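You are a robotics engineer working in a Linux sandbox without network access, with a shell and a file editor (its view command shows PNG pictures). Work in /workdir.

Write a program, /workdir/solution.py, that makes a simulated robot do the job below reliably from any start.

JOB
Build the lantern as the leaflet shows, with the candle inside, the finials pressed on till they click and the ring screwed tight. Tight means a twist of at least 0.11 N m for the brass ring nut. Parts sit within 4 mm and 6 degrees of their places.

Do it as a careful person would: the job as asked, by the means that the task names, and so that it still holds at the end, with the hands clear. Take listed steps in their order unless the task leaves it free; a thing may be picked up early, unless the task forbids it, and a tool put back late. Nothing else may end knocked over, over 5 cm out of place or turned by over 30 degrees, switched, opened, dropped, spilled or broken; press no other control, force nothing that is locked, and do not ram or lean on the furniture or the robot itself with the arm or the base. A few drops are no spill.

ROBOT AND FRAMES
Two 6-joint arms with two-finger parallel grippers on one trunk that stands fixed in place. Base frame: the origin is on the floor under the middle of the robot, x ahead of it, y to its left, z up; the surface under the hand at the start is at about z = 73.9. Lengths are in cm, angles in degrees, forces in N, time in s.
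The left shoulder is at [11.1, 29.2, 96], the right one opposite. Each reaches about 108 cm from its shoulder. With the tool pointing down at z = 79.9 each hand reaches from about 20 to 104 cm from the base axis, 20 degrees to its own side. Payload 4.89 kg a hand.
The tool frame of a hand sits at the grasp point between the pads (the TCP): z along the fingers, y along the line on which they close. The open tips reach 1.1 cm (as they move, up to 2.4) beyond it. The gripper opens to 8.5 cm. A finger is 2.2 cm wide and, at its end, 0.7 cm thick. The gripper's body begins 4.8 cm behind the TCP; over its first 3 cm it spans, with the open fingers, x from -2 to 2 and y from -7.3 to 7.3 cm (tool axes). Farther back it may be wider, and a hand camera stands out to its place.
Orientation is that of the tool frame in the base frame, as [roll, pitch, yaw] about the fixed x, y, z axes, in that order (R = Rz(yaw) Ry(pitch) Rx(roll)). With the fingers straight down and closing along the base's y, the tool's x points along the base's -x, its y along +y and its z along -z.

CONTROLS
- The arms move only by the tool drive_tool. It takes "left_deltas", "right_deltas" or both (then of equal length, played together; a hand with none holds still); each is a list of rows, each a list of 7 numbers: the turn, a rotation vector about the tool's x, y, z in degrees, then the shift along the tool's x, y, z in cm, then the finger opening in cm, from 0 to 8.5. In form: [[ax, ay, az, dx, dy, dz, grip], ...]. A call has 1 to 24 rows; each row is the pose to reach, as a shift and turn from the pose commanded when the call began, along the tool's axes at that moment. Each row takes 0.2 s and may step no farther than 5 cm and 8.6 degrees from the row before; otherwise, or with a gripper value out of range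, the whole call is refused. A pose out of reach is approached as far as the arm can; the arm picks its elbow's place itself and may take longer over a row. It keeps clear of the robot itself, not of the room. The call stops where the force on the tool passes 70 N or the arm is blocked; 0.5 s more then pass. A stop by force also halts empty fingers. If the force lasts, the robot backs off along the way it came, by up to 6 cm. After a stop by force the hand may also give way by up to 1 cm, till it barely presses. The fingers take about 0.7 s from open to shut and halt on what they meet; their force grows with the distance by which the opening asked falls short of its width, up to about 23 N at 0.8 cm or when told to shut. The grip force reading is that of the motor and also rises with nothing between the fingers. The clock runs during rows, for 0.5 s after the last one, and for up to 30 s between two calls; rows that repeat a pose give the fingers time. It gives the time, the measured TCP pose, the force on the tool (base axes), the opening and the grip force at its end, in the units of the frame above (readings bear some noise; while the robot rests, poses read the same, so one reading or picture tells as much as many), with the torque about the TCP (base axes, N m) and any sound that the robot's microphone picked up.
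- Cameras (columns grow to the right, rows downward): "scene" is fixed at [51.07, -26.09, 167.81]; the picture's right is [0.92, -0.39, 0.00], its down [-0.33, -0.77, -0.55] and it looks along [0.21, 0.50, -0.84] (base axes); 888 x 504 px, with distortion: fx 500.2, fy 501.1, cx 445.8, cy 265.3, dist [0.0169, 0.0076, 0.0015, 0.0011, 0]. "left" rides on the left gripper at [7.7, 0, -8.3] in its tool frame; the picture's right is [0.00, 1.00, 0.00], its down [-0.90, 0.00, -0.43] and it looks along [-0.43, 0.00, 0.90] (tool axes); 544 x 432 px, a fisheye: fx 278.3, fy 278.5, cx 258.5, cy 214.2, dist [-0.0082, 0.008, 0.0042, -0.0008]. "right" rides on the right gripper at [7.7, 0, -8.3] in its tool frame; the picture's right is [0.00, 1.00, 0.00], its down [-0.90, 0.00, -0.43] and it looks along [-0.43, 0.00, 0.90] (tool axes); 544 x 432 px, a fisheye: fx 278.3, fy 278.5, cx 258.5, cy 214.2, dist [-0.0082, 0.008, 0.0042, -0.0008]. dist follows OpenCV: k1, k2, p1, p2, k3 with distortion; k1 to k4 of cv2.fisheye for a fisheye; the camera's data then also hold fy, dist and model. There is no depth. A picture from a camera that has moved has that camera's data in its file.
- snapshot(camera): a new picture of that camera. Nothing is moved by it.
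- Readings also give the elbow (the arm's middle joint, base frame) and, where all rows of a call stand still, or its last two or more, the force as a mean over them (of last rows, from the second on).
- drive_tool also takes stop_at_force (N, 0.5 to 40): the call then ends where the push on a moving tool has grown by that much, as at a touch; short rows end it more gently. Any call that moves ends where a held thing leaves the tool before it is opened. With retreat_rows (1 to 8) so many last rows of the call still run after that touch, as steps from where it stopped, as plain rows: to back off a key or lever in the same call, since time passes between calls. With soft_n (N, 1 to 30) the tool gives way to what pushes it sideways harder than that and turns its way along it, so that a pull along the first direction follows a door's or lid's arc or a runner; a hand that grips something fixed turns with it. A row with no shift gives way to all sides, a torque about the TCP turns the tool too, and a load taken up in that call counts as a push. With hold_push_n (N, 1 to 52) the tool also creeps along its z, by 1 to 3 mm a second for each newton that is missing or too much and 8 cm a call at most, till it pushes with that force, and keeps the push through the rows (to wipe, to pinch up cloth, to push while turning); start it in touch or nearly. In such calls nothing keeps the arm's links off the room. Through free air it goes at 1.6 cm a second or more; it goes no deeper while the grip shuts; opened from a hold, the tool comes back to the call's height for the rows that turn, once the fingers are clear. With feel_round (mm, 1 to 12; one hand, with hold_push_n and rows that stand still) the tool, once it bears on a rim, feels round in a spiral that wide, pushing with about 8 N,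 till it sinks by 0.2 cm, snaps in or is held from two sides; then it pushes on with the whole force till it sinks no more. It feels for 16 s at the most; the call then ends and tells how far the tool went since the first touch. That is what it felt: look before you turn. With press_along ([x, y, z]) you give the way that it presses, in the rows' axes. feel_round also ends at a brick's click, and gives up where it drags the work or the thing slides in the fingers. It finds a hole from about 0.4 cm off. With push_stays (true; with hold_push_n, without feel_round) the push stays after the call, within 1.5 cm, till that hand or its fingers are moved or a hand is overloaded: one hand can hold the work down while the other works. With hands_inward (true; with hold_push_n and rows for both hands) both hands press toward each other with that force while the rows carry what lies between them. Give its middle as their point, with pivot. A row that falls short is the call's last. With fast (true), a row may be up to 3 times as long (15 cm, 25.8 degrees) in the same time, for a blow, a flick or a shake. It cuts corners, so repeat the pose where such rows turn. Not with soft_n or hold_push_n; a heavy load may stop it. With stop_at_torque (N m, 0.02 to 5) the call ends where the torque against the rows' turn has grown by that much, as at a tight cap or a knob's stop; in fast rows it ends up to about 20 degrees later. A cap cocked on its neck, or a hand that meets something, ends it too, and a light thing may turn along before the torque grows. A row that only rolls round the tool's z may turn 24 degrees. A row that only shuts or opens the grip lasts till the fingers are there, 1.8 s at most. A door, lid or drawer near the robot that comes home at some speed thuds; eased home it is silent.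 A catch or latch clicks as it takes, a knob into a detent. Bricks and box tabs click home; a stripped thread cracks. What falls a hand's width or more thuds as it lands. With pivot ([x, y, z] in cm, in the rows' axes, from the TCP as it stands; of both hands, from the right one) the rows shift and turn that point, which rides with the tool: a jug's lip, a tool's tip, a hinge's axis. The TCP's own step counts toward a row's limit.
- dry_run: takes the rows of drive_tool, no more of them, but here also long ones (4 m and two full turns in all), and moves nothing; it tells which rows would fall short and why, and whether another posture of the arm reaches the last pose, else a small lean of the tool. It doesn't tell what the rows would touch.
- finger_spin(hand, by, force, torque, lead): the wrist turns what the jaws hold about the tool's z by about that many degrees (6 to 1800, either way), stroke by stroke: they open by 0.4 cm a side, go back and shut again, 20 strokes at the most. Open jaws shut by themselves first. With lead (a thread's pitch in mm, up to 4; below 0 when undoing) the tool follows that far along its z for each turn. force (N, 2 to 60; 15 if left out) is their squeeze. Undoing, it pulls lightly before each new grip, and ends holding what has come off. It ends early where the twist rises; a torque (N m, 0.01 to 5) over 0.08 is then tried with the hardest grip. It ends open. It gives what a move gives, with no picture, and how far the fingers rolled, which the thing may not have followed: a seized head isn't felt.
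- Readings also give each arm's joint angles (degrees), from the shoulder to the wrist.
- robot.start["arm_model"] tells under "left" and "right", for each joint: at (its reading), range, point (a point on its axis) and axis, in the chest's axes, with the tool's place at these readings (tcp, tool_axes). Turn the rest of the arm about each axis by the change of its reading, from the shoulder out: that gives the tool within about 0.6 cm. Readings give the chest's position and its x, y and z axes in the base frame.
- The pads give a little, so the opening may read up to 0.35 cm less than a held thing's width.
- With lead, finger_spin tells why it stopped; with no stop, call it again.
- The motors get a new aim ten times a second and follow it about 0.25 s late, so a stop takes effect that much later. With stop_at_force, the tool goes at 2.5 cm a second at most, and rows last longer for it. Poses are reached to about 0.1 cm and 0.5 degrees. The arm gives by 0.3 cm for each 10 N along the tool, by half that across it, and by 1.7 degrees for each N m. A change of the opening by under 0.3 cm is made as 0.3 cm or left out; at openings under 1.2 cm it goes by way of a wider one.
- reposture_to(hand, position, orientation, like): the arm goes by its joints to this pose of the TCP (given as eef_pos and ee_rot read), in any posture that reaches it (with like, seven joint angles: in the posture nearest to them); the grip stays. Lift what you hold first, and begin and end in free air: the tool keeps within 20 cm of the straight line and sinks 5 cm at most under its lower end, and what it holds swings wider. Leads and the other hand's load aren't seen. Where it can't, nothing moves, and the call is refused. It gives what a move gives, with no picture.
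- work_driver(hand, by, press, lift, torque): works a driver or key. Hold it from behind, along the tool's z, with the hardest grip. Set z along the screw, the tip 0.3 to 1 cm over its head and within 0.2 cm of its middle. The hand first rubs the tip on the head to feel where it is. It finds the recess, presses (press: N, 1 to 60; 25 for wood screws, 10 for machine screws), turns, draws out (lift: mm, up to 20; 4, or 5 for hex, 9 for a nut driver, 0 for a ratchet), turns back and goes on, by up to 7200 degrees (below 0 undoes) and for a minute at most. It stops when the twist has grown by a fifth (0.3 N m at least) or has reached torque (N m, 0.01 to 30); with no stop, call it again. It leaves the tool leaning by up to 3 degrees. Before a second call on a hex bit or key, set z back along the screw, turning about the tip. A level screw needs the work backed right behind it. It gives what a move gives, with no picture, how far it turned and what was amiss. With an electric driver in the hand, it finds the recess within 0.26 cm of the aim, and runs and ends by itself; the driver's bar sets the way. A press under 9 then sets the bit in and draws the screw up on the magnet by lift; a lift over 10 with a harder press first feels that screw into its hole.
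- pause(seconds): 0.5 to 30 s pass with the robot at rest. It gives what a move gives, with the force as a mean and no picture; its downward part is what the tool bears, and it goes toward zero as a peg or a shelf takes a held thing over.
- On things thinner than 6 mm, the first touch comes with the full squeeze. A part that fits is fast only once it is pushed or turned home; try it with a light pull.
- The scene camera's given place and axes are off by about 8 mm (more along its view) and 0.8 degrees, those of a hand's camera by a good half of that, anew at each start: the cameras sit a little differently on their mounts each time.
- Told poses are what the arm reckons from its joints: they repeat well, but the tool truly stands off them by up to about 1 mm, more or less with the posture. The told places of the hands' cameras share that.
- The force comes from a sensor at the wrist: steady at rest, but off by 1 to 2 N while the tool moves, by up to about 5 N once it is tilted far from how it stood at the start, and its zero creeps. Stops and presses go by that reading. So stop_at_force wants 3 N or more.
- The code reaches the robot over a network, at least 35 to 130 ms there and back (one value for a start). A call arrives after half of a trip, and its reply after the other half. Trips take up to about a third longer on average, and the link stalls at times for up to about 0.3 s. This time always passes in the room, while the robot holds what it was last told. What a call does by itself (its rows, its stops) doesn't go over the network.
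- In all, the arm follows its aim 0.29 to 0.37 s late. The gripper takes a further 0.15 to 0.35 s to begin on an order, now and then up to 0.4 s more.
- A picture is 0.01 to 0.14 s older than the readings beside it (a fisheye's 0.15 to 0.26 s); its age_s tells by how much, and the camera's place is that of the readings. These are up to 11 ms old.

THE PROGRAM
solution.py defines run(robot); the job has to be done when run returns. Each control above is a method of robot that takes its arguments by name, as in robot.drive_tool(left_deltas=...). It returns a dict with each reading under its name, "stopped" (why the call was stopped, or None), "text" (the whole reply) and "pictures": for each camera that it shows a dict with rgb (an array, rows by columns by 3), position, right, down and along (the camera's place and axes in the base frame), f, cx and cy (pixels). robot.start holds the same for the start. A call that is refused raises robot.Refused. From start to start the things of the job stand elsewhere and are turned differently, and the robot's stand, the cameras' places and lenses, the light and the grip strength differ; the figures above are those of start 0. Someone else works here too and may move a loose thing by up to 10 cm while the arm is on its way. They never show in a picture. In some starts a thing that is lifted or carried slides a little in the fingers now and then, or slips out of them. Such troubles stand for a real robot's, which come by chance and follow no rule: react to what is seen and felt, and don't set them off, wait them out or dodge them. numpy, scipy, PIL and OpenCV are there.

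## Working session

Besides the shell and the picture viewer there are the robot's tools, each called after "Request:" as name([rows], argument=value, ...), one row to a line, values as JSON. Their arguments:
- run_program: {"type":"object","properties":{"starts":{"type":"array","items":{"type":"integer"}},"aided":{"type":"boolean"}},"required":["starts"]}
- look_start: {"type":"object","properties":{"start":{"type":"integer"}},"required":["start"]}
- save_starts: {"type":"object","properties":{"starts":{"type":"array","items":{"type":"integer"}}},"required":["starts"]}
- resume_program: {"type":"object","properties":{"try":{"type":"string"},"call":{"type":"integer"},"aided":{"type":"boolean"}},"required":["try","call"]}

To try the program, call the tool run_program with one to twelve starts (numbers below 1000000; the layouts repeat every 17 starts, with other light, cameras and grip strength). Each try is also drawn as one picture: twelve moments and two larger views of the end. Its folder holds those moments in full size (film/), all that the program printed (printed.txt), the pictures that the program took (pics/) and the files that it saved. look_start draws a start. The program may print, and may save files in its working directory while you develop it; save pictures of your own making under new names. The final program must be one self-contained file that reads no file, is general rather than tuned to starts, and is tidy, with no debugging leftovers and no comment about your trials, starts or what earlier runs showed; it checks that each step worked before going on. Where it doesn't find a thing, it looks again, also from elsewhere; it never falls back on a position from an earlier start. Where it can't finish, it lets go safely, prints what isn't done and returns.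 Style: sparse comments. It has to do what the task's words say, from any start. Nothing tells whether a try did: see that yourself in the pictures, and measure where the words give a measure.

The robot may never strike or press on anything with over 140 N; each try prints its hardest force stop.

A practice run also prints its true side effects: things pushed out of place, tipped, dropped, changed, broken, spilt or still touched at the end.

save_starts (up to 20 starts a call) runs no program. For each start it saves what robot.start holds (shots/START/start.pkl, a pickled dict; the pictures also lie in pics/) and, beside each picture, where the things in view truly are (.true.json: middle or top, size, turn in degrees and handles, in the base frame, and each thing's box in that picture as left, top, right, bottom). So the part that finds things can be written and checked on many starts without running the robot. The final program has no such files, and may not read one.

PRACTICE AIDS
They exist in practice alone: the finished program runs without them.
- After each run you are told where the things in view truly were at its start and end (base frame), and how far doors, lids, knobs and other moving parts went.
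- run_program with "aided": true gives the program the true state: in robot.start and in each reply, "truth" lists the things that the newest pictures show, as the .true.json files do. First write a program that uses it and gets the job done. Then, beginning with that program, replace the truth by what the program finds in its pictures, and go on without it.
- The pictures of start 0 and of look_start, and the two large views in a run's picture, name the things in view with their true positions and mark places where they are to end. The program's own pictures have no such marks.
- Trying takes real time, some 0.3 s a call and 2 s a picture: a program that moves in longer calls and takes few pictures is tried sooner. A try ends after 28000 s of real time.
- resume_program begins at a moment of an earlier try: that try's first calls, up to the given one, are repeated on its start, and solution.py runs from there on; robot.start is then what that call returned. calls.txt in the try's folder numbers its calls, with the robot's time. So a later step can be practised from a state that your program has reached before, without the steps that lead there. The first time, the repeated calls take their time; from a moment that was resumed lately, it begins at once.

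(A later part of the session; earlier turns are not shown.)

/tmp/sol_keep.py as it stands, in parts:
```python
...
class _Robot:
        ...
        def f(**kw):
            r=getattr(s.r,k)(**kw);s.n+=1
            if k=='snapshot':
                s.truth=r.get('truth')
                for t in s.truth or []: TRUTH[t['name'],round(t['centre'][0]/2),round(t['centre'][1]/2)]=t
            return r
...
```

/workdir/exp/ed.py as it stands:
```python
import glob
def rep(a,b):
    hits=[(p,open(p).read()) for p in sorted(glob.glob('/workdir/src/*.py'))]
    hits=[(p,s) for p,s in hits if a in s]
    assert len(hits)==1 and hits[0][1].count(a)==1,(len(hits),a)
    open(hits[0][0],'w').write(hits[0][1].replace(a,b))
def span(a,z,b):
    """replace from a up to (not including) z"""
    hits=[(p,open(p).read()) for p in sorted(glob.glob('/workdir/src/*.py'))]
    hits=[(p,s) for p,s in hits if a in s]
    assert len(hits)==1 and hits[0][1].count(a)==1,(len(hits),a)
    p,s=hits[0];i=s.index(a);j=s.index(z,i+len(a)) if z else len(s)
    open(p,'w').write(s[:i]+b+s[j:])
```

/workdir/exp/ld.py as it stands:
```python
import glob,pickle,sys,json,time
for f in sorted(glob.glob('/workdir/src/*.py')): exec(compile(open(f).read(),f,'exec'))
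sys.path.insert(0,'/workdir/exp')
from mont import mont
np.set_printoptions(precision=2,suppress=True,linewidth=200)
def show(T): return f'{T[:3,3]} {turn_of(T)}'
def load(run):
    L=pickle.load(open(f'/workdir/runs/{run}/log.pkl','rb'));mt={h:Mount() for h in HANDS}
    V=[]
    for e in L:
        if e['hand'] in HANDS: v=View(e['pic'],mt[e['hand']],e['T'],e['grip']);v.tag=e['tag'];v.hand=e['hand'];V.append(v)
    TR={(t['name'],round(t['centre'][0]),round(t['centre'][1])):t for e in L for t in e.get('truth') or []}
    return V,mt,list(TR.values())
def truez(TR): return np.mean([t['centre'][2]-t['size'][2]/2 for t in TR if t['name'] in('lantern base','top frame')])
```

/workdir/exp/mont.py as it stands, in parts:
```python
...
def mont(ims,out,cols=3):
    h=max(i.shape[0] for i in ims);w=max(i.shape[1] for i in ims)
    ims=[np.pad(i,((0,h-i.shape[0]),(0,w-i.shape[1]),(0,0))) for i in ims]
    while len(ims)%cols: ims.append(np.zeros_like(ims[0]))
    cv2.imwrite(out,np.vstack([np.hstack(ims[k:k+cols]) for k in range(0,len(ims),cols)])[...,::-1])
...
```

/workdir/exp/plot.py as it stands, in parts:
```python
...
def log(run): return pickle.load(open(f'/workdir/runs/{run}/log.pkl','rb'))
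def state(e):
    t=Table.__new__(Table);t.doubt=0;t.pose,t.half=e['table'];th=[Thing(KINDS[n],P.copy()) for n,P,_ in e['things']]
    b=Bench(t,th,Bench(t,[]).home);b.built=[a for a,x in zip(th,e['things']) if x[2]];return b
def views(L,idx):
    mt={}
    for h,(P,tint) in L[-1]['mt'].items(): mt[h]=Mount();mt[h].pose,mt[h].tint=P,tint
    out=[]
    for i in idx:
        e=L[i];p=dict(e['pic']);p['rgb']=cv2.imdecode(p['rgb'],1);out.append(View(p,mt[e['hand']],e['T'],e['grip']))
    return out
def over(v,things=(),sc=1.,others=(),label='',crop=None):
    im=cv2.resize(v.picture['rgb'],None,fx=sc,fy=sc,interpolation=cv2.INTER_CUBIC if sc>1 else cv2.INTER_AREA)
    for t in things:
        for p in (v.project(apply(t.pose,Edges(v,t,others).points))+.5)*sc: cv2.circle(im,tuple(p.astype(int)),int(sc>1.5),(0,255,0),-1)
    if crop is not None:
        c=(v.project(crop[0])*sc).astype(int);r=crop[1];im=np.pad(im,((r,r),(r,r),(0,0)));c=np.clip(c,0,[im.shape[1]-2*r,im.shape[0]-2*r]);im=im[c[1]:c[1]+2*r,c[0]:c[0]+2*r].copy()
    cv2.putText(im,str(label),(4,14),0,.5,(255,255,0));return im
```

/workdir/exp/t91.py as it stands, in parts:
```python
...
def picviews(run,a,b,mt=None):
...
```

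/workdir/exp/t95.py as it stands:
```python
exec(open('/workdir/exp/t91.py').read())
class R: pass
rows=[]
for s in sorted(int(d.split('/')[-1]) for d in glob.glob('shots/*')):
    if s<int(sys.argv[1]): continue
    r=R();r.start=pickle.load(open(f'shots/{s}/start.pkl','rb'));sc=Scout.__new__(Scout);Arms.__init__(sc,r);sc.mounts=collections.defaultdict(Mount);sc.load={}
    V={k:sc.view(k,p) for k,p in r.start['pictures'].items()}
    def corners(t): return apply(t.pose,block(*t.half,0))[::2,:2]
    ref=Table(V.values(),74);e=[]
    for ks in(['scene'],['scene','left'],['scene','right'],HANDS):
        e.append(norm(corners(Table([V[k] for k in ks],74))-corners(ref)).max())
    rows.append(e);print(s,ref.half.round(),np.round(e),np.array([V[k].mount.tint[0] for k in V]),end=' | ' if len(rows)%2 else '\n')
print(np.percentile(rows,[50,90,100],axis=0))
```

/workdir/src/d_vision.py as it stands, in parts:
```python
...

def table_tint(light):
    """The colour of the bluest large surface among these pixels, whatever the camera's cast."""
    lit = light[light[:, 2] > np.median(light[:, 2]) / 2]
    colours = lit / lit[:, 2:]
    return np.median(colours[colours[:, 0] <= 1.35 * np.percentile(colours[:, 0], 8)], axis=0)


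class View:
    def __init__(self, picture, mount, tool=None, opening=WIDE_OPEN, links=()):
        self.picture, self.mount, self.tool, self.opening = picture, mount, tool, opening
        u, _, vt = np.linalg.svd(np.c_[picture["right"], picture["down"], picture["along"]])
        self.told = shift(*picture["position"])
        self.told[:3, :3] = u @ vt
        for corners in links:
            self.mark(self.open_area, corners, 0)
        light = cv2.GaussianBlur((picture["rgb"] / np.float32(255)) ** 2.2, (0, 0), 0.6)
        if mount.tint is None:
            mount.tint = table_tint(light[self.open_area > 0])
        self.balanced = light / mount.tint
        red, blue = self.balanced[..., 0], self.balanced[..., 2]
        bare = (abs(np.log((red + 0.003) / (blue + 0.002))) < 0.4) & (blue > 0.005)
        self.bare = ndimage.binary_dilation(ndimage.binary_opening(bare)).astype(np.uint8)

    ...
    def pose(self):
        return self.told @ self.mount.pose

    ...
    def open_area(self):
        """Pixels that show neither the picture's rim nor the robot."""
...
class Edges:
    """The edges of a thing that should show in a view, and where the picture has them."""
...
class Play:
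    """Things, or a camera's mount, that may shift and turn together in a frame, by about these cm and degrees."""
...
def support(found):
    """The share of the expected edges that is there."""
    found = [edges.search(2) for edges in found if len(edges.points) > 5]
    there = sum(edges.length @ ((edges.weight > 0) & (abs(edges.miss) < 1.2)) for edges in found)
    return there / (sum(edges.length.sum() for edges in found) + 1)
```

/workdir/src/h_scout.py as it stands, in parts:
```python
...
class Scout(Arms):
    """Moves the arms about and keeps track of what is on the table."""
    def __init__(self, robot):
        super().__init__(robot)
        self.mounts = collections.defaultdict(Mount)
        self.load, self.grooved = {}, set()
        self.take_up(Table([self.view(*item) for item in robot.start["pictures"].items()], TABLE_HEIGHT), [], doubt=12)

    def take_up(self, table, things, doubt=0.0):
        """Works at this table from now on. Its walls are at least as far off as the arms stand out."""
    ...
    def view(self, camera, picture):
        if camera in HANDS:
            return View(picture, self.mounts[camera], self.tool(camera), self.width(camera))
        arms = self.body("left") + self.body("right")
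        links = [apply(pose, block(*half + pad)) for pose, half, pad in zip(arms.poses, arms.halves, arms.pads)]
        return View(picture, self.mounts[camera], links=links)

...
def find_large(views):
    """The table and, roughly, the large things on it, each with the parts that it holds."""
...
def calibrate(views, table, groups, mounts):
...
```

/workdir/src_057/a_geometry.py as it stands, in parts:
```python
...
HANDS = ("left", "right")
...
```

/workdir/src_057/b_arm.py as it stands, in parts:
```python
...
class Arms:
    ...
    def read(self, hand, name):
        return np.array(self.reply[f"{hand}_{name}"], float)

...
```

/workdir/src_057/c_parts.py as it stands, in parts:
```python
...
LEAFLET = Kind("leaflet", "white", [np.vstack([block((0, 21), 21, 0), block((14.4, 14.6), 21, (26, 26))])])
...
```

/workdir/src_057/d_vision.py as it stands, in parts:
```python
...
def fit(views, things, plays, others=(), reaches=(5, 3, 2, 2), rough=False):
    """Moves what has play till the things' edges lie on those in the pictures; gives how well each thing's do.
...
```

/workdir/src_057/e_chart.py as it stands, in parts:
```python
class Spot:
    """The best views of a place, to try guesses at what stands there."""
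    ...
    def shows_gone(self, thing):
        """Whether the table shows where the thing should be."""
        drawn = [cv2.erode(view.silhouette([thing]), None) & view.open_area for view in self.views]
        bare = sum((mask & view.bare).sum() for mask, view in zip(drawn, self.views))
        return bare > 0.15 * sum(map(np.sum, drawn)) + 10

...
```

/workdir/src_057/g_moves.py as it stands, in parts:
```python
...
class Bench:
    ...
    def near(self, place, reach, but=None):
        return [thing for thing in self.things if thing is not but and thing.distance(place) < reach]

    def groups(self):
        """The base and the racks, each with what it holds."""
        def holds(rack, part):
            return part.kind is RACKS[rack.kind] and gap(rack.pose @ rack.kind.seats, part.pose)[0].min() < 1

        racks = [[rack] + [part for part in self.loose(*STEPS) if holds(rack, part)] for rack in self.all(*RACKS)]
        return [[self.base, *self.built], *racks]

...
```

```bash
cd /workdir && cat > /tmp/e.py <<'E'
exec(open('/workdir/exp/ed.py').read())
span('def table_tint(light):','class View:','''def table_tint(light):
    """The colour of the bluest large surface among these pixels, if one stands out. Casts can make it grey or red."""
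    lit = light[light[:, 2] >= np.median(light[:, 2])] + 1e-4
    colours = lit / lit[:, 2:]
    bluest, reddest = np.percentile(colours[:, 0], (10, 95))
    tint = np.median(colours[colours[:, 0] < 1.35 * bluest], axis=0)
    return tint if reddest > 2.2 * tint[0] else None


''')
rep('''        if mount.tint is None:
            mount.tint = table_tint(light[self.open_area > 0])
        self.balanced = light / mount.tint
''','''        if mount.tint is None and self.open_area.any():
            mount.tint = table_tint(light[self.open_area > 0])
        self.balanced = light / (np.float32([0.6, 0.75, 1]) if mount.tint is None else mount.tint)
''')
rep('''TABLE_HEIGHT), [], doubt=12)
''','''TABLE_HEIGHT), [], doubt=12)
        self.mounts.clear()  # views that are aimed at the table give a surer tint
''')
E
python /tmp/e.py; sed -i 's/e.append(norm(corners(Table(\[V\[k\] for k in ks\],74))-corners(ref)).max())/try: e.append(norm(corners(Table([V[k] for k in ks],74))-corners(ref)).max())\n        except Failed: e.append(99)/; s/V\[k\].mount.tint\[0\] for/(np.nan if V[k].mount.tint is None else V[k].mount.tint[0]) for/' exp/t95.py; python exp/t95.py 0
```

```text
0 [32. 56.] [ 3.  1.  1. 27.] [0.56 0.55 0.53] | 1 [31. 55.] [1. 1. 1. 4.] [0.61 0.69 0.69]
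2 [31. 56.] [2. 1. 0. 9.] [0.59 0.64 0.56] | 3 [30. 55.] [ 1.  0.  0. 16.] [0.48 0.44 0.6 ]
4 [30. 56.] [57.  0.  0. 24.] [0.55 0.71 0.61] | 5 [24. 56.] [99.  8.  6.  0.] [ nan 0.54 0.66]
6 [31. 59.] [ 7.  5.  0. 20.] [0.53 0.48 0.58] | 7 [31. 56.] [3. 2. 0. 6.] [0.6  0.52 0.58]
8 [30. 56.] [2. 2. 0. 9.] [0.6  0.59 0.58] | 9 [30. 54.] [1. 0. 1. 2.] [0.55 0.49 0.51]
10 [30. 56.] [49.  0.  1.  8.] [0.52 0.53 0.53] | 11 [30. 55.] [0. 0. 0. 9.] [0.46 0.47 0.55]
12 [30. 55.] [99.  1. 16.  0.] [ nan 0.53 0.64] | 13 [31. 56.] [ 2.  1.  0. 23.] [0.67 0.61 0.73]
14 [30. 57.] [ 2.  0.  0. 12.] [0.54 0.59 0.59] | 15 [31. 57.] [ 2.  1.  0. 23.] [0.55 0.57 0.56]
16 [33. 56.] [ 5.  5.  2. 23.] [0.64 0.71 0.56] | 43 [31. 57.] [54.  1.  1. 15.] [0.61 0.63 0.69]
45 [33. 61.] [ 6.  4.  2. 12.] [0.52 0.55 0.71] | 51 [30. 55.] [ 3.  0.  1. 16.] [0.5  0.57 0.54]
52 [33. 55.] [44.  3.  4.  4.] [0.55 0.53 0.58] | 53 [31. 55.] [2. 1. 0. 3.] [0.51 0.5  0.46]
54 [31. 55.] [21.  2.  0.  9.] [0.56 0.59 0.63] | 55 [31. 56.] [68.  0.  0. 23.] [0.45 0.6  0.54]
56 [31. 57.] [ 3.  1.  0. 16.] [0.74 0.53 0.58] | 57 [32. 57.] [ 6.  3.  5. 18.] [0.57 0.47 0.6 ]
58 [31. 55.] [3. 1. 1. 3.] [0.55 0.75 0.62] | 59 [30. 56.] [11. 11.  2. 13.] [0.59 0.54 0.61]
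60 [30. 55.] [36.  0.  1. 20.] [0.53 0.51 0.56] | 61 [31. 56.] [ 7.  1.  3. 20.] [0.58 0.52 0.52]
62 [33. 56.] [ 5.  4.  3. 20.] [0.58 0.69 0.68] | 63 [30. 56.] [37.  0.  1. 11.] [0.51 0.47 0.5 ]
64 [30. 56.] [ 2.  2.  0. 20.] [0.51 0.52 0.54] | 65 [30. 55.] [65.  0.  0. 16.] [0.43 0.59 0.62]
66 [31. 55.] [ 2.  2.  2. 12.] [0.73 0.53 0.58] | 67 [31. 55.] [ 1.  0.  2. 20.] [0.53 0.63 0.5 ]
68 [30. 56.] [ 8.  0.  1. 11.] [0.62 0.59 0.63] | 69 [31. 55.] [5. 2. 5. 3.] [0.6  0.53 0.53]
70 [30. 56.] [2. 0. 0. 4.] [0.48 0.52 0.67] | 71 [32. 55.] [ 4.  2.  0. 10.] [0.63 0.69 0.6 ]
72 [31. 57.] [ 9.  4.  1. 23.] [0.54 0.57 0.56] | 73 [31. 54.] [ 3.  2.  1. 21.] [0.54 0.57 0.65]
74 [33. 56.] [ 6.  5.  1. 22.] [0.46 0.7  0.57] | 75 [30. 54.] [62.  0.  1. 20.] [0.53 0.5  0.51]
76 [31. 55.] [ 2.  1.  0. 16.] [0.57 0.57 0.52] | 77 [31. 55.] [2. 0. 1. 7.] [0.54 0.56 0.56]
78 [30. 56.] [ 1.  1.  0. 14.] [0.51 0.45 0.65] | 79 [31. 58.] [ 2.  1.  2. 19.] [0.56 0.61 0.57]
80 [29. 55.] [ 6.  1.  3. 14.] [0.61 0.53 0.52] | 81 [35. 57.] [75.  2.  1. 30.] [0.47 0.43 0.85]
82 [30. 54.] [ 5.  2.  3. 12.] [0.48 0.54 0.51] | 83 [31. 56.] [2. 1. 1. 7.] [0.53 0.51 0.57]
84 [31. 54.] [ 3.  1.  1. 31.] [0.67 0.72 0.57] | 85 [30. 56.] [50.  0.  0. 24.] [0.47 0.61 0.63]
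86 [30. 55.] [2. 1. 0. 2.] [0.56 0.57 0.63] | 87 [31. 55.] [47. 30.  2. 21.] [0.55 0.58 0.52]
88 [30. 56.] [4. 1. 0. 6.] [0.57 0.63 0.68] | 206 [30. 55.] [3. 2. 0. 1.] [0.57 0.55 0.61]
1004 [31. 55.] [3. 2. 2. 3.] [0.57 0.5  0.58] | 1005 [31. 55.] [3. 3. 1. 1.] [0.57 0.6  0.43]
1011 [31. 56.] [ 1.  0.  0. 10.] [0.56 0.77 0.53] | 1017 [31. 57.] [ 3.  2.  0. 24.] [0.47 0.53 0.52]
1021 [31. 56.] [1. 0. 1. 5.] [0.44 0.53 0.52] | 1022 [31. 55.] [41.  1.  0.  5.] [0.6  0.62 0.67]
1028 [30. 56.] [41.  1.  0.  3.] [0.59 0.51 0.52] | 1034 [31. 56.] [ 1.  0.  0. 18.] [0.46 0.65 0.48]
1038 [31. 55.] [9. 9. 2. 1.] [0.55 0.56 0.45] | 1039 [31. 56.] [2. 2. 1. 7.] [0.71 0.63 0.7 ]
1045 [31. 56.] [3. 1. 2. 5.] [0.74 0.52 0.56] | 1051 [30. 54.] [ 1.  1.  0. 16.] [0.48 0.54 0.46]
1055 [31. 58.] [54.  3.  1.  3.] [0.63 0.57 0.64] | 1056 [31. 55.] [14. 14.  1.  3.] [0.61 0.5  0.55]
1072 [31. 57.] [0. 1. 0. 6.] [0.55 0.6  0.48] | 1073 [31. 57.] [1. 1. 1. 6.] [0.53 0.8  0.58]
1090 [31. 56.] [5. 5. 1. 2.] [0.64 0.55 0.67] | 1107 [31. 56.] [6. 5. 0. 3.] [0.56 0.49 0.56]
1124 [30. 55.] [47. 26.  0. 19.] [0.55 0.52 0.53] | [[ 3.37  1.41  0.64 11.52]
 [54.14  5.08  2.99 22.9 ]
 [99.   30.21 16.17 30.72]]
```

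Request:
save_starts(starts=[2000,2001,2002,2003,2004,2005,2006,2007,2008,2009,2010,2011,2012,2013,2014,2015,2016,2017,2018,2019])

```text
shots/2000: start.pkl, pics/000_scene.true.json, pics/000_right.true.json, pics/000_left.true.json
shots/2001: start.pkl, pics/000_scene.true.json, pics/000_right.true.json, pics/000_left.true.json
shots/2002: start.pkl, pics/000_scene.true.json, pics/000_right.true.json, pics/000_left.true.json
shots/2003: start.pkl, pics/000_scene.true.json, pics/000_right.true.json, pics/000_left.true.json
shots/2004: start.pkl, pics/000_scene.true.json, pics/000_right.true.json, pics/000_left.true.json
shots/2005: start.pkl, pics/000_scene.true.json, pics/000_right.true.json, pics/000_left.true.json
shots/2006: start.pkl, pics/000_scene.true.json, pics/000_right.true.json, pics/000_left.true.json
shots/2007: start.pkl, pics/000_scene.true.json, pics/000_right.true.json, pics/000_left.true.json
shots/2008: start.pkl, pics/000_scene.true.json, pics/000_right.true.json, pics/000_left.true.json
shots/2009: start.pkl, pics/000_scene.true.json, pics/000_right.true.json, pics/000_left.true.json
shots/2010: start.pkl, pics/000_scene.true.json, pics/000_right.true.json, pics/000_left.true.json
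shots/2011: start.pkl, pics/000_scene.true.json, pics/000_right.true.json, pics/000_left.true.json
shots/2012: start.pkl, pics/000_scene.true.json, pics/000_right.true.json, pics/000_left.true.json
shots/2013: start.pkl, pics/000_scene.true.json, pics/000_right.true.json, pics/000_left.true.json
shots/2014: start.pkl, pics/000_scene.true.json, pics/000_right.true.json, pics/000_left.true.json
shots/2015: start.pkl, pics/000_scene.true.json, pics/000_right.true.json, pics/000_left.true.json
shots/2016: start.pkl, pics/000_scene.true.json, pics/000_right.true.json, pics/000_left.true.json
shots/2017: start.pkl, pics/000_scene.true.json, pics/000_right.true.json, pics/000_left.true.json
shots/2018: start.pkl, pics/000_scene.true.json, pics/000_right.true.json, pics/000_left.true.json
shots/2019: start.pkl, pics/000_scene.true.json, pics/000_right.true.json, pics/000_left.true.json
```

Request:
save_starts(starts=[2020,2021,2022,2023,2024,2025,2026,2027,2028,2029,2030,2031,2032,2033,2034,2035,2036,2037,2038,2039])

```text
shots/2020: start.pkl, pics/000_scene.true.json, pics/000_right.true.json, pics/000_left.true.json
shots/2021: start.pkl, pics/000_scene.true.json, pics/000_right.true.json, pics/000_left.true.json
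shots/2022: start.pkl, pics/000_scene.true.json, pics/000_right.true.json, pics/000_left.true.json
shots/2023: start.pkl, pics/000_scene.true.json, pics/000_right.true.json, pics/000_left.true.json
shots/2024: start.pkl, pics/000_scene.true.json, pics/000_right.true.json, pics/000_left.true.json
shots/2025: start.pkl, pics/000_scene.true.json, pics/000_right.true.json, pics/000_left.true.json
shots/2026: start.pkl, pics/000_scene.true.json, pics/000_right.true.json, pics/000_left.true.json
shots/2027: start.pkl, pics/000_scene.true.json, pics/000_right.true.json, pics/000_left.true.json
shots/2028: start.pkl, pics/000_scene.true.json, pics/000_right.true.json, pics/000_left.true.json
shots/2029: start.pkl, pics/000_scene.true.json, pics/000_right.true.json, pics/000_left.true.json
shots/2030: start.pkl, pics/000_scene.true.json, pics/000_right.true.json, pics/000_left.true.json
shots/2031: start.pkl, pics/000_scene.true.json, pics/000_right.true.json, pics/000_left.true.json
shots/2032: start.pkl, pics/000_scene.true.json, pics/000_right.true.json, pics/000_left.true.json
shots/2033: start.pkl, pics/000_scene.true.json, pics/000_right.true.json, pics/000_left.true.json
shots/2034: start.pkl, pics/000_scene.true.json, pics/000_right.true.json, pics/000_left.true.json
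shots/2035: start.pkl, pics/000_scene.true.json, pics/000_right.true.json, pics/000_left.true.json
shots/2036: start.pkl, pics/000_scene.true.json, pics/000_right.true.json, pics/000_left.true.json
shots/2037: start.pkl, pics/000_scene.true.json, pics/000_right.true.json, pics/000_left.true.json
shots/2038: start.pkl, pics/000_scene.true.json, pics/000_right.true.json, pics/000_left.true.json
shots/2039: start.pkl, pics/000_scene.true.json, pics/000_right.true.json, pics/000_left.true.json
```

Request:
save_starts(starts=[2040,2041,2042,2043,2044,2045,2046,2047,2048,2049,2050,2051,2052,2053,2054,2055,2056,2057,2058,2059])

```text
shots/2040: start.pkl, pics/000_scene.true.json, pics/000_right.true.json, pics/000_left.true.json
shots/2041: start.pkl, pics/000_scene.true.json, pics/000_right.true.json, pics/000_left.true.json
shots/2042: start.pkl, pics/000_scene.true.json, pics/000_right.true.json, pics/000_left.true.json
shots/2043: start.pkl, pics/000_scene.true.json, pics/000_right.true.json, pics/000_left.true.json
shots/2044: start.pkl, pics/000_scene.true.json, pics/000_right.true.json, pics/000_left.true.json
shots/2045: start.pkl, pics/000_scene.true.json, pics/000_right.true.json, pics/000_left.true.json
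shots/2046: start.pkl, pics/000_scene.true.json, pics/000_right.true.json, pics/000_left.true.json
shots/2047: start.pkl, pics/000_scene.true.json, pics/000_right.true.json, pics/000_left.true.json
shots/2048: start.pkl, pics/000_scene.true.json, pics/000_right.true.json, pics/000_left.true.json
shots/2049: start.pkl, pics/000_scene.true.json, pics/000_right.true.json, pics/000_left.true.json
shots/2050: start.pkl, pics/000_scene.true.json, pics/000_right.true.json, pics/000_left.true.json
shots/2051: start.pkl, pics/000_scene.true.json, pics/000_right.true.json, pics/000_left.true.json
shots/2052: start.pkl, pics/000_scene.true.json, pics/000_right.true.json, pics/000_left.true.json
shots/2053: start.pkl, pics/000_scene.true.json, pics/000_right.true.json, pics/000_left.true.json
shots/2054: start.pkl, pics/000_scene.true.json, pics/000_right.true.json, pics/000_left.true.json
shots/2055: start.pkl, pics/000_scene.true.json, pics/000_right.true.json, pics/000_left.true.json
shots/2056: start.pkl, pics/000_scene.true.json, pics/000_right.true.json, pics/000_left.true.json
shots/2057: start.pkl, pics/000_scene.true.json, pics/000_right.true.json, pics/000_left.true.json
shots/2058: start.pkl, pics/000_scene.true.json, pics/000_right.true.json, pics/000_left.true.json
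shots/2059: start.pkl, pics/000_scene.true.json, pics/000_right.true.json, pics/000_left.true.json
```

Request:
save_starts(starts=[2060,2061,2062,2063,2064,2065,2066,2067,2068,2069,2070,2071,2072,2073,2074,2075,2076,2077,2078,2079])

```text
shots/2060: start.pkl, pics/000_scene.true.json, pics/000_right.true.json, pics/000_left.true.json
shots/2061: start.pkl, pics/000_scene.true.json, pics/000_right.true.json, pics/000_left.true.json
shots/2062: start.pkl, pics/000_scene.true.json, pics/000_right.true.json, pics/000_left.true.json
shots/2063: start.pkl, pics/000_scene.true.json, pics/000_right.true.json, pics/000_left.true.json
shots/2064: start.pkl, pics/000_scene.true.json, pics/000_right.true.json, pics/000_left.true.json
shots/2065: start.pkl, pics/000_scene.true.json, pics/000_right.true.json, pics/000_left.true.json
shots/2066: start.pkl, pics/000_scene.true.json, pics/000_right.true.json, pics/000_left.true.json
shots/2067: start.pkl, pics/000_scene.true.json, pics/000_right.true.json, pics/000_left.true.json
shots/2068: start.pkl, pics/000_scene.true.json, pics/000_right.true.json, pics/000_left.true.json
shots/2069: start.pkl, pics/000_scene.true.json, pics/000_right.true.json, pics/000_left.true.json
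shots/2070: start.pkl, pics/000_scene.true.json, pics/000_right.true.json, pics/000_left.true.json
shots/2071: start.pkl, pics/000_scene.true.json, pics/000_right.true.json, pics/000_left.true.json
shots/2072: start.pkl, pics/000_scene.true.json, pics/000_right.true.json, pics/000_left.true.json
shots/2073: start.pkl, pics/000_scene.true.json, pics/000_right.true.json, pics/000_left.true.json
shots/2074: start.pkl, pics/000_scene.true.json, pics/000_right.true.json, pics/000_left.true.json
shots/2075: start.pkl, pics/000_scene.true.json, pics/000_right.true.json, pics/000_left.true.json
shots/2076: start.pkl, pics/000_scene.true.json, pics/000_right.true.json, pics/000_left.true.json
shots/2077: start.pkl, pics/000_scene.true.json, pics/000_right.true.json, pics/000_left.true.json
shots/2078: start.pkl, pics/000_scene.true.json, pics/000_right.true.json, pics/000_left.true.json
shots/2079: start.pkl, pics/000_scene.true.json, pics/000_right.true.json, pics/000_left.true.json
```

Request:
save_starts(starts=[2080,2081,2082,2083,2084,2085,2086,2087,2088,2089,2090,2091,2092,2093,2094,2095,2096,2097,2098,2099])

```text
shots/2080: start.pkl, pics/000_scene.true.json, pics/000_right.true.json, pics/000_left.true.json
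shots/2081: start.pkl, pics/000_scene.true.json, pics/000_right.true.json, pics/000_left.true.json
shots/2082: start.pkl, pics/000_scene.true.json, pics/000_right.true.json, pics/000_left.true.json
shots/2083: start.pkl, pics/000_scene.true.json, pics/000_right.true.json, pics/000_left.true.json
shots/2084: start.pkl, pics/000_scene.true.json, pics/000_right.true.json, pics/000_left.true.json
shots/2085: start.pkl, pics/000_scene.true.json, pics/000_right.true.json, pics/000_left.true.json
shots/2086: start.pkl, pics/000_scene.true.json, pics/000_right.true.json, pics/000_left.true.json
shots/2087: start.pkl, pics/000_scene.true.json, pics/000_right.true.json, pics/000_left.true.json
shots/2088: start.pkl, pics/000_scene.true.json, pics/000_right.true.json, pics/000_left.true.json
shots/2089: start.pkl, pics/000_scene.true.json, pics/000_right.true.json, pics/000_left.true.json
shots/2090: start.pkl, pics/000_scene.true.json, pics/000_right.true.json, pics/000_left.true.json
shots/2091: start.pkl, pics/000_scene.true.json, pics/000_right.true.json, pics/000_left.true.json
shots/2092: start.pkl, pics/000_scene.true.json, pics/000_right.true.json, pics/000_left.true.json
shots/2093: start.pkl, pics/000_scene.true.json, pics/000_right.true.json, pics/000_left.true.json
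shots/2094: start.pkl, pics/000_scene.true.json, pics/000_right.true.json, pics/000_left.true.json
shots/2095: start.pkl, pics/000_scene.true.json, pics/000_right.true.json, pics/000_left.true.json
shots/2096: start.pkl, pics/000_scene.true.json, pics/000_right.true.json, pics/000_left.true.json
shots/2097: start.pkl, pics/000_scene.true.json, pics/000_right.true.json, pics/000_left.true.json
shots/2098: start.pkl, pics/000_scene.true.json, pics/000_right.true.json, pics/000_left.true.json
shots/2099: start.pkl, pics/000_scene.true.json, pics/000_right.true.json, pics/000_left.true.json
```

Request:
save_starts(starts=[2100,2101,2102,2103,2104,2105,2106,2107,2108,2109,2110,2111,2112,2113,2114,2115,2116,2117,2118,2119])

```text
shots/2100: start.pkl, pics/000_scene.true.json, pics/000_right.true.json, pics/000_left.true.json
shots/2101: start.pkl, pics/000_scene.true.json, pics/000_right.true.json, pics/000_left.true.json
shots/2102: start.pkl, pics/000_scene.true.json, pics/000_right.true.json, pics/000_left.true.json
shots/2103: start.pkl, pics/000_scene.true.json, pics/000_right.true.json, pics/000_left.true.json
shots/2104: start.pkl, pics/000_scene.true.json, pics/000_right.true.json, pics/000_left.true.json
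shots/2105: start.pkl, pics/000_scene.true.json, pics/000_right.true.json, pics/000_left.true.json
shots/2106: start.pkl, pics/000_scene.true.json, pics/000_right.true.json, pics/000_left.true.json
shots/2107: start.pkl, pics/000_scene.true.json, pics/000_right.true.json, pics/000_left.true.json
shots/2108: start.pkl, pics/000_scene.true.json, pics/000_right.true.json, pics/000_left.true.json
shots/2109: start.pkl, pics/000_scene.true.json, pics/000_right.true.json, pics/000_left.true.json
shots/2110: start.pkl, pics/000_scene.true.json, pics/000_right.true.json, pics/000_left.true.json
shots/2111: start.pkl, pics/000_scene.true.json, pics/000_right.true.json, pics/000_left.true.json
shots/2112: start.pkl, pics/000_scene.true.json, pics/000_right.true.json, pics/000_left.true.json
shots/2113: start.pkl, pics/000_scene.true.json, pics/000_right.true.json, pics/000_left.true.json
shots/2114: start.pkl, pics/000_scene.true.json, pics/000_right.true.json, pics/000_left.true.json
shots/2115: start.pkl, pics/000_scene.true.json, pics/000_right.true.json, pics/000_left.true.json
shots/2116: start.pkl, pics/000_scene.true.json, pics/000_right.true.json, pics/000_left.true.json
shots/2117: start.pkl, pics/000_scene.true.json, pics/000_right.true.json, pics/000_left.true.json
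shots/2118: start.pkl, pics/000_scene.true.json, pics/000_right.true.json, pics/000_left.true.json
shots/2119: start.pkl, pics/000_scene.true.json, pics/000_right.true.json, pics/000_left.true.json
```

Request:
save_starts(starts=[2120,2121,2122,2123,2124,2125,2126,2127,2128,2129,2130,2131,2132,2133,2134,2135,2136,2137,2138,2139])

```text
shots/2120: start.pkl, pics/000_scene.true.json, pics/000_right.true.json, pics/000_left.true.json
shots/2121: start.pkl, pics/000_scene.true.json, pics/000_right.true.json, pics/000_left.true.json
shots/2122: start.pkl, pics/000_scene.true.json, pics/000_right.true.json, pics/000_left.true.json
shots/2123: start.pkl, pics/000_scene.true.json, pics/000_right.true.json, pics/000_left.true.json
shots/2124: start.pkl, pics/000_scene.true.json, pics/000_right.true.json, pics/000_left.true.json
shots/2125: start.pkl, pics/000_scene.true.json, pics/000_right.true.json, pics/000_left.true.json
shots/2126: start.pkl, pics/000_scene.true.json, pics/000_right.true.json, pics/000_left.true.json
shots/2127: start.pkl, pics/000_scene.true.json, pics/000_right.true.json, pics/000_left.true.json
shots/2128: start.pkl, pics/000_scene.true.json, pics/000_right.true.json, pics/000_left.true.json
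shots/2129: start.pkl, pics/000_scene.true.json, pics/000_right.true.json, pics/000_left.true.json
shots/2130: start.pkl, pics/000_scene.true.json, pics/000_right.true.json, pics/000_left.true.json
shots/2131: start.pkl, pics/000_scene.true.json, pics/000_right.true.json, pics/000_left.true.json
shots/2132: start.pkl, pics/000_scene.true.json, pics/000_right.true.json, pics/000_left.true.json
shots/2133: start.pkl, pics/000_scene.true.json, pics/000_right.true.json, pics/000_left.true.json
shots/2134: start.pkl, pics/000_scene.true.json, pics/000_right.true.json, pics/000_left.true.json
shots/2135: start.pkl, pics/000_scene.true.json, pics/000_right.true.json, pics/000_left.true.json
shots/2136: start.pkl, pics/000_scene.true.json, pics/000_right.true.json, pics/000_left.true.json
shots/2137: start.pkl, pics/000_scene.true.json, pics/000_right.true.json, pics/000_left.true.json
shots/2138: start.pkl, pics/000_scene.true.json, pics/000_right.true.json, pics/000_left.true.json
shots/2139: start.pkl, pics/000_scene.true.json, pics/000_right.true.json, pics/000_left.true.json
```

Request:
save_starts(starts=[2140,2141,2142,2143,2144,2145,2146,2147,2148,2149,2150,2151,2152,2153,2154,2155,2156,2157,2158,2159])

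```text
shots/2140: start.pkl, pics/000_scene.true.json, pics/000_right.true.json, pics/000_left.true.json
shots/2141: start.pkl, pics/000_scene.true.json, pics/000_right.true.json, pics/000_left.true.json
shots/2142: start.pkl, pics/000_scene.true.json, pics/000_right.true.json, pics/000_left.true.json
shots/2143: start.pkl, pics/000_scene.true.json, pics/000_right.true.json, pics/000_left.true.json
shots/2144: start.pkl, pics/000_scene.true.json, pics/000_right.true.json, pics/000_left.true.json
shots/2145: start.pkl, pics/000_scene.true.json, pics/000_right.true.json, pics/000_left.true.json
shots/2146: start.pkl, pics/000_scene.true.json, pics/000_right.true.json, pics/000_left.true.json
shots/2147: start.pkl, pics/000_scene.true.json, pics/000_right.true.json, pics/000_left.true.json
shots/2148: start.pkl, pics/000_scene.true.json, pics/000_right.true.json, pics/000_left.true.json
shots/2149: start.pkl, pics/000_scene.true.json, pics/000_right.true.json, pics/000_left.true.json
shots/2150: start.pkl, pics/000_scene.true.json, pics/000_right.true.json, pics/000_left.true.json
shots/2151: start.pkl, pics/000_scene.true.json, pics/000_right.true.json, pics/000_left.true.json
shots/2152: start.pkl, pics/000_scene.true.json, pics/000_right.true.json, pics/000_left.true.json
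shots/2153: start.pkl, pics/000_scene.true.json, pics/000_right.true.json, pics/000_left.true.json
shots/2154: start.pkl, pics/000_scene.true.json, pics/000_right.true.json, pics/000_left.true.json
shots/2155: start.pkl, pics/000_scene.true.json, pics/000_right.true.json, pics/000_left.true.json
shots/2156: start.pkl, pics/000_scene.true.json, pics/000_right.true.json, pics/000_left.true.json
shots/2157: start.pkl, pics/000_scene.true.json, pics/000_right.true.json, pics/000_left.true.json
shots/2158: start.pkl, pics/000_scene.true.json, pics/000_right.true.json, pics/000_left.true.json
shots/2159: start.pkl, pics/000_scene.true.json, pics/000_right.true.json, pics/000_left.true.json
```

Request:
save_starts(starts=[2160,2161,2162,2163,2164,2165,2166,2167,2168,2169,2170,2171,2172,2173,2174,2175,2176,2177,2178,2179])

```text
shots/2160: start.pkl, pics/000_scene.true.json, pics/000_right.true.json, pics/000_left.true.json
shots/2161: start.pkl, pics/000_scene.true.json, pics/000_right.true.json, pics/000_left.true.json
shots/2162: start.pkl, pics/000_scene.true.json, pics/000_right.true.json, pics/000_left.true.json
shots/2163: start.pkl, pics/000_scene.true.json, pics/000_right.true.json, pics/000_left.true.json
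shots/2164: start.pkl, pics/000_scene.true.json, pics/000_right.true.json, pics/000_left.true.json
shots/2165: start.pkl, pics/000_scene.true.json, pics/000_right.true.json, pics/000_left.true.json
shots/2166: start.pkl, pics/000_scene.true.json, pics/000_right.true.json, pics/000_left.true.json
shots/2167: start.pkl, pics/000_scene.true.json, pics/000_right.true.json, pics/000_left.true.json
shots/2168: start.pkl, pics/000_scene.true.json, pics/000_right.true.json, pics/000_left.true.json
shots/2169: start.pkl, pics/000_scene.true.json, pics/000_right.true.json, pics/000_left.true.json
shots/2170: start.pkl, pics/000_scene.true.json, pics/000_right.true.json, pics/000_left.true.json
shots/2171: start.pkl, pics/000_scene.true.json, pics/000_right.true.json, pics/000_left.true.json
shots/2172: start.pkl, pics/000_scene.true.json, pics/000_right.true.json, pics/000_left.true.json
shots/2173: start.pkl, pics/000_scene.true.json, pics/000_right.true.json, pics/000_left.true.json
shots/2174: start.pkl, pics/000_scene.true.json, pics/000_right.true.json, pics/000_left.true.json
shots/2175: start.pkl, pics/000_scene.true.json, pics/000_right.true.json, pics/000_left.true.json
shots/2176: start.pkl, pics/000_scene.true.json, pics/000_right.true.json, pics/000_left.true.json
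shots/2177: start.pkl, pics/000_scene.true.json, pics/000_right.true.json, pics/000_left.true.json
shots/2178: start.pkl, pics/000_scene.true.json, pics/000_right.true.json, pics/000_left.true.json
shots/2179: start.pkl, pics/000_scene.true.json, pics/000_right.true.json, pics/000_left.true.json
```

Request:
save_starts(starts=[2180,2181,2182,2183,2184,2185,2186,2187,2188,2189,2190,2191,2192,2193,2194,2195,2196,2197,2198,279])

```text
shots/2180: start.pkl, pics/000_scene.true.json, pics/000_right.true.json, pics/000_left.true.json
shots/2181: start.pkl, pics/000_scene.true.json, pics/000_right.true.json, pics/000_left.true.json
shots/2182: start.pkl, pics/000_scene.true.json, pics/000_right.true.json, pics/000_left.true.json
shots/2183: start.pkl, pics/000_scene.true.json, pics/000_right.true.json, pics/000_left.true.json
shots/2184: start.pkl, pics/000_scene.true.json, pics/000_right.true.json, pics/000_left.true.json
shots/2185: start.pkl, pics/000_scene.true.json, pics/000_right.true.json, pics/000_left.true.json
shots/2186: start.pkl, pics/000_scene.true.json, pics/000_right.true.json, pics/000_left.true.json
shots/2187: start.pkl, pics/000_scene.true.json, pics/000_right.true.json, pics/000_left.true.json
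shots/2188: start.pkl, pics/000_scene.true.json, pics/000_right.true.json, pics/000_left.true.json
shots/2189: start.pkl, pics/000_scene.true.json, pics/000_right.true.json, pics/000_left.true.json
shots/2190: start.pkl, pics/000_scene.true.json, pics/000_right.true.json, pics/000_left.true.json
shots/2191: start.pkl, pics/000_scene.true.json, pics/000_right.true.json, pics/000_left.true.json
shots/2192: start.pkl, pics/000_scene.true.json, pics/000_right.true.json, pics/000_left.true.json
shots/2193: start.pkl, pics/000_scene.true.json, pics/000_right.true.json, pics/000_left.true.json
shots/2194: start.pkl, pics/000_scene.true.json, pics/000_right.true.json, pics/000_left.true.json
shots/2195: start.pkl, pics/000_scene.true.json, pics/000_right.true.json, pics/000_left.true.json
shots/2196: start.pkl, pics/000_scene.true.json, pics/000_right.true.json, pics/000_left.true.json
shots/2197: start.pkl, pics/000_scene.true.json, pics/000_right.true.json, pics/000_left.true.json
shots/2198: start.pkl, pics/000_scene.true.json, pics/000_right.true.json, pics/000_left.true.json
shots/279: start.pkl, pics/000_scene.true.json, pics/000_right.true.json, pics/000_left.true.json
```

```bash
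cd /workdir && cat > exp/t97.py <<'E'
# camera statistics of saved starts -> exp/camstats.pkl
exec(open('/workdir/exp/t91.py').read())
import os
class R: pass
C=pickle.load(open('exp/camstats.pkl','rb')) if os.path.exists('exp/camstats.pkl') else {}
for s in sorted(int(d.split('/')[-1]) for d in glob.glob('shots/*')):
    if s in C: continue
    r=R();r.start=pickle.load(open(f'shots/{s}/start.pkl','rb'));sc=Scout(r);e=dict(half=sc.bench.table.half,doubt=sc.bench.table.doubt)
    for h in HANDS:
        v=sc.view(h,r.start['pictures'][h]);m=ndimage.binary_erosion(v.bare&v.open_area,iterations=4);g=v.picture['rgb'].astype(np.float32)
        t=v.mount.tint if v.mount.tint is not None else np.full(3,np.nan)
        y=g.mean(2);noise=np.median(abs(y-cv2.GaussianBlur(y,(0,0),1.5))[m])*1.48
        grad=lambda s:np.hypot(*np.gradient(cv2.GaussianBlur(y,(0,0),s)))
        sharp=np.percentile(grad(.7),99.7)/np.percentile(grad(2.5),99.7)
        lit=v.balanced[(v.open_area>0)&(v.balanced[...,2]>.03)]
        e[h]=np.array([t[0],np.log(t[1])-.42*np.log(t[0]),np.median(y[m]),noise,sharp,np.percentile(lit[:,0]/lit[:,2],90),m.mean(),(g.max(2)>250).mean()*100])
    C[s]=e
pickle.dump(C,open('exp/camstats.pkl','wb'))
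keys=[(s,h) for s in C for h in HANDS];A=np.array([C[s][h] for s,h in keys])
print(len(C),'no tint',[k for k,a in zip(keys,A) if np.isnan(a[0])])
for k,n in enumerate('red green level noise sharp contrast area clipped'.split()):
    o=[i for i in np.argsort(A[:,k]) if np.isfinite(A[i,k])];f=lambda I:' '.join(f'{keys[i][0]}{keys[i][1][0]}:{A[i,k]:.2f}' for i in I)
    print(n,'|',f(o[:6]),'| med',np.nanmedian(A[:,k]).round(2),'|',f(o[-6:]))
print([(s,C[s]['half'].round().tolist(),round(C[s]['doubt'])) for s in C if abs(C[s]['half']-[30.5,55]).max()>4.5])
E
time python exp/t97.py
```

```text
277 no tint [(2085, 'right')]
red | 2158l:0.31 2179l:0.37 2151r:0.37 2122l:0.39 2051r:0.39 2147l:0.39 | med 0.56 | 2154r:0.77 1073r:0.80 81l:0.85 2051l:0.92 2181l:1.08 279l:1.44
green | 2037r:-0.10 83r:-0.10 1004l:-0.09 2193r:-0.09 2164l:-0.09 2139r:-0.08 | med -0.02 | 2025l:0.04 2106l:0.04 5l:0.05 2r:0.05 2032r:0.05 2016r:0.06
level | 76l:78.33 2011l:80.00 2042l:87.00 76r:96.33 1107l:97.33 2065l:99.00 | med 125.67 | 2180r:166.33 2159r:166.67 2120r:169.67 2080r:170.00 82r:172.00 2081r:177.00
noise | 1r:0.69 69r:0.71 1011l:0.73 2012l:0.76 2020l:0.77 2194r:0.78 | med 1.31 | 55l:2.38 2080l:2.40 2154l:2.41 2087l:2.43 2176l:2.52 2085r:2.85
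sharp | 2094l:1.68 2012l:1.68 2131l:1.70 1045l:1.70 2051r:1.73 2102l:1.74 | med 2.15 | 2081r:2.53 10l:2.54 2025r:2.55 2174r:2.55 2134l:2.61 1073l:2.65
contrast | 2183l:2.59 2120l:2.60 2009l:2.60 2196l:2.61 2156l:2.61 80l:2.61 | med 2.88 | 2058r:3.27 59r:3.27 1038r:3.28 2160r:3.35 1056r:3.46 2195r:3.52
area | 2085r:0.02 2148r:0.04 2000r:0.04 2021l:0.07 2036l:0.07 2063l:0.08 | med 0.19 | 1038r:0.32 2178r:0.34 2007r:0.34 1056r:0.36 2195r:0.38 206r:0.38
clipped | 2198r:0.00 2198l:0.00 52r:0.00 51l:0.00 57r:0.00 53l:0.00 | med 0.09 | 2081r:2.92 2061r:3.05 2058r:3.18 58r:3.64 7r:3.79 2180r:3.81
[(5, [24.0, 56.0], 7), (45, [33.0, 61.0], 12), (2052, [21.0, 55.0], 7), (2073, [21.0, 55.0], 8), (2137, [24.0, 54.0], 6), (2154, [21.0, 55.0], 8), (2171, [23.0, 54.0], 8), (2188, [20.0, 55.0], 12), (2189, [33.0, 61.0], 12), (2198, [25.0, 55.0], 0)]
real	1m14.174s
user	1m10.087s
sys	0m4.040s
```

```bash
cd /workdir && cat > exp/t98.py <<'E'
exec(open('/workdir/exp/t91.py').read())
for d in sorted(glob.glob(f'runs/{sys.argv[1]}_start*')):
    V,mt=picviews(d[5:],1,70);V=V[:16]
    t,g=find_large(V);th=calibrate(V,t,g,[mt[h] for h in HANDS]);out=[]
    for x in g:
        a=x[0];sp=Spot(V,a.centre,[o for o in th if o is not a])
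        out.append(f'{a.kind.name[:4]} {support([Edges(v,a,th) for v in V]):.2f} {int(sp.shows_gone(a))}')
    per=[support([Edges(v,a,th) for v in V if v.hand==h for a in th if a.kind is not LEAFLET]) for h in HANDS]
    print(d[14:],' '.join(out),np.array(per),round(t.height,2))
E
(python exp/t98.py 057 > /tmp/a.txt &  python exp/t98.py 056 > /tmp/b.txt; wait); cat /tmp/a.txt /tmp/b.txt
```

```text
268 leaf 0.74 0 base 0.92 0 post 0.92 0 pane 0.92 0 top  0.91 0 [0.88 0.9 ] 73.82
269 leaf 0.74 0 base 0.90 0 post 0.95 0 pane 0.93 0 top  0.96 0 [0.88 0.94] 73.47
270 leaf 0.75 0 base 0.90 0 post 0.98 0 pane 0.88 0 top  0.96 0 [0.81 0.91] 74.12
271 leaf 0.55 0 base 0.93 0 post 0.97 0 pane 0.92 0 top  0.95 0 [0.85 0.9 ] 73.47
272 leaf 0.71 0 base 0.94 0 post 0.89 0 pane 0.94 0 top  0.96 0 [0.85 0.94] 74.17
273 leaf 0.63 0 base 0.92 0 post 0.98 0 pane 0.92 0 top  0.96 0 [0.   0.91] 73.37
274 leaf 0.71 0 base 0.94 0 post 0.85 0 pane 0.92 0 top  0.96 0 [0.78 0.93] 74.85
275 leaf 0.68 0 base 0.95 0 post 0.91 0 pane 0.91 0 top  0.94 0 [0.77 0.92] 74.46
276 leaf 0.70 0 base 0.87 0 post 0.97 0 pane 0.91 0 top  0.95 0 [0.83 0.91] 74.2
277 leaf 0.63 0 base 0.94 0 post 0.95 0 pane 0.88 0 top  0.93 0 [0.88 0.88] 73.48
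278 leaf 0.65 0 base 0.91 0 post 0.96 0 pane 0.91 0 top  0.96 0 [0.89 0.91] 74.23
279 leaf 0.53 0 base 0.92 0 post 0.98 0 pane 0.92 0 top  0.95 0 [0.86 0.93] 74.53
256 leaf 0.74 0 base 0.90 0 post 0.98 0 pane 0.90 0 top  0.96 0 [0.   0.91] 73.18
257 leaf 0.66 0 base 0.95 0 post 0.88 0 pane 0.91 0 top  0.94 0 [0.78 0.93] 74.36
258 leaf 0.65 0 base 0.96 0 post 0.94 0 pane 0.92 0 top  0.95 0 [0.76 0.93] 74.77
259 leaf 0.79 0 base 0.88 0 post 0.96 0 pane 0.88 0 top  0.93 0 [0.83 0.9 ] 74.82
260 leaf 0.74 0 base 0.93 0 post 0.97 0 pane 0.87 0 top  0.93 0 [0.87 0.92] 73.19
261 leaf 0.64 0 base 0.87 0 post 0.95 0 pane 0.92 0 top  0.92 0 [0.86 0.9 ] 73.38
262 leaf 0.74 0 base 0.95 0 post 0.98 0 pane 0.94 0 top  0.95 0 [0.92 0.93] 73.41
263 leaf 0.77 0 base 0.89 0 post 0.95 0 pane 0.91 0 top  0.95 0 [0.78 0.92] 74.33
264 leaf 0.64 0 base 0.95 0 post 0.97 0 pane 0.90 0 top  0.97 0 [0.88 0.92] 73.17
265 leaf 0.74 0 base 0.95 0 post 0.92 0 pane 0.88 0 top  0.94 0 [0.83 0.92] 74.3
266 leaf 0.72 0 base 0.90 0 post 0.89 0 pane 0.93 0 top  0.96 0 [0.87 0.93] 73.2
267 leaf 0.72 0 base 0.91 0 post 0.94 0 pane 0.91 0 top  0.94 0 [0.83 0.92] 73.1
```

```bash
cd /workdir && grep -n -B7 -A3 "ck is not where\|me is not where" runs/056_start267/printed.txt | cut -c1-170 | head -70
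```

```text
22-  #28  place [-0.05  0.05 -0.  ] 0.0 [0.9]
23-  #29  grip [-0.03  0.03  0.04][ 0.2 -0.7 -0. ] [0.8] 
24-  lantern [ 0.05  0.   -0.03] 0.3 0.8 0.8
25-   c95 at_forc4 STOP d[-0.02 -0.02  0.31] z78.56 F[ 0. -0.  2.] M0.0 w3.72 
26-  #30  seated True [0.9] [-0.02 -0.03 -0.13] 0.2
27-
28-MOVE t252.7 c98 post left cost 4.0 lean 10/10 [89. 39. 81.]->[ 79. -13.  74.] 
29:  #31Setback: the post rack is not where it was.
30-SEARCHED 273.6 36 missing []
31-
32-MOVE t273.6 c109 post left cost 4.4 lean 10/10 [89. 39. 81.]->[ 79. -13.  74.] 
33-  #36  place [-0.01 -0.02  0.  ] 0.7 [0.64]
34-Setback: a part slipped out of the fingers.
35-SEARCHED 305.4 41 missing []
36-
37-MOVE t305.4 c127 post left cost 4.6 lean 10/10 [89. 56. 81.]->[ 79. -13.  74.] 
38:  #41Setback: the post rack is not where it was.
39-SEARCHED 353.9 54 missing []
40-
41-MOVE t353.9 c155 post left cost 4.9 lean 10/10 [89. 56. 81.]->[ 79. -13.  74.] 
--
49-  #57  place [-0.04  0.02 -0.  ] 0.2 [0.75]
50-  #58  grip [ 0.    0.03 -0.1 ][0.3 0.1 0. ] [0.54] 
51-  lantern [-0.06  0.03 -0.03] 0.0 0.77 0.71
52-   c180 at_forc4 STOP d[ 0.06 -0.04  0.45] z86.01 F[-0. -1.  1.] M0.02 w2.2 
53-  #59  seated True [0.53] [0.06 0.03 0.02] 0.5
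54-
55-MOVE t413.4 c183 post left cost 9.1 lean 0/0 [89. 50. 81.]->[ 70. -14.  74.] 
56:  #60Setback: the post rack is not where it was.
57-  fallen post [89.9 50.9 81. ] [0.16 0.15 0.98] 0.41 70
58-  fallen post [89.9 52.8 81.7] [ 0.17 -0.37  0.91] 0.39 83
59-  fallen post [90.  52.6 81.8] [ 0.17 -0.36  0.91] 0.38 83
--
111-  #122  place [-0.02  0.02 -0.01] 0.1 [0.96]
112-  #123  grip [-0.09  0.03 -0.06][ 0.1  0.  -0.1] [0.83] 
113-  lantern [-0.05  0.02  0.01] 0.3 0.89 0.59
114-   c384 at_forc4 STOP d[0.08 0.06 0.4 ] z85.36 F[ 1. -1.  1.] M0.0 w0.6 
115-  #124  seated True [0.94] [0.01 0.06 0.01] 0.3
116-
117-MOVE t848.1 c387 top frame left cost 6.4 lean 55/16 [86. 49. 79.]->[74. -9. 87.] 
118:  #125Setback: the top frame is not where it was.
119-  fallen top frame [89.5 48.7 75.4] [-0.01 -0.   -1.  ] 0.81 135
120-  fallen top frame [89.5 48.7 75.4] [0.01 0.   1.  ] 0.82 135
121-SEARCHED 889.8 135 missing []
```

```bash
cd /workdir && cat > exp/t99.py <<'E'
exec(open('/workdir/exp/plot.py').read())
L=log('056_start267');ims=[]
for i in(31,36,41,60):
    v,=views(L,[i]);b=state(L[i]);g=b.groups()[1];ims.append(over(v,g,.75,b.things,label=i))
    play,others=Play(g,[.5,.5,.05,0,0,3]),b.near(g[0].centre,20);p0=g[0].pose
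    print(i,np.round(fit([v],g,[play],others,(8,5,3,2)),2),g[0].pose[:3,3]-p0[:3,3],p0[:3,3],[len(Edges(v,t,others).points) for t in g])
mont(ims,'v/a.png',4)
E
python exp/t99.py
```

```text
31 [0.37 0.49 0.14 0.29 0.42] [-0.08  0.02  0.01] [89.04 47.14 73.14] [73, 7, 179, 224, 201]
36 [0.6  0.   0.28 0.09 0.61] [ 0.06 -0.01  0.  ] [89.05 47.14 73.14] [136, 4, 89, 143, 325]
41 [0.47 0.29 0.16 0.   0.  ] [ 0.01 -0.03  0.  ] [89.04 47.14 73.15] [113, 202, 156, 1, 0]
60 [0.2  0.18 0.32] [-0.11  0.38 -0.  ] [89.01 47.17 73.15] [87, 188, 194]
```

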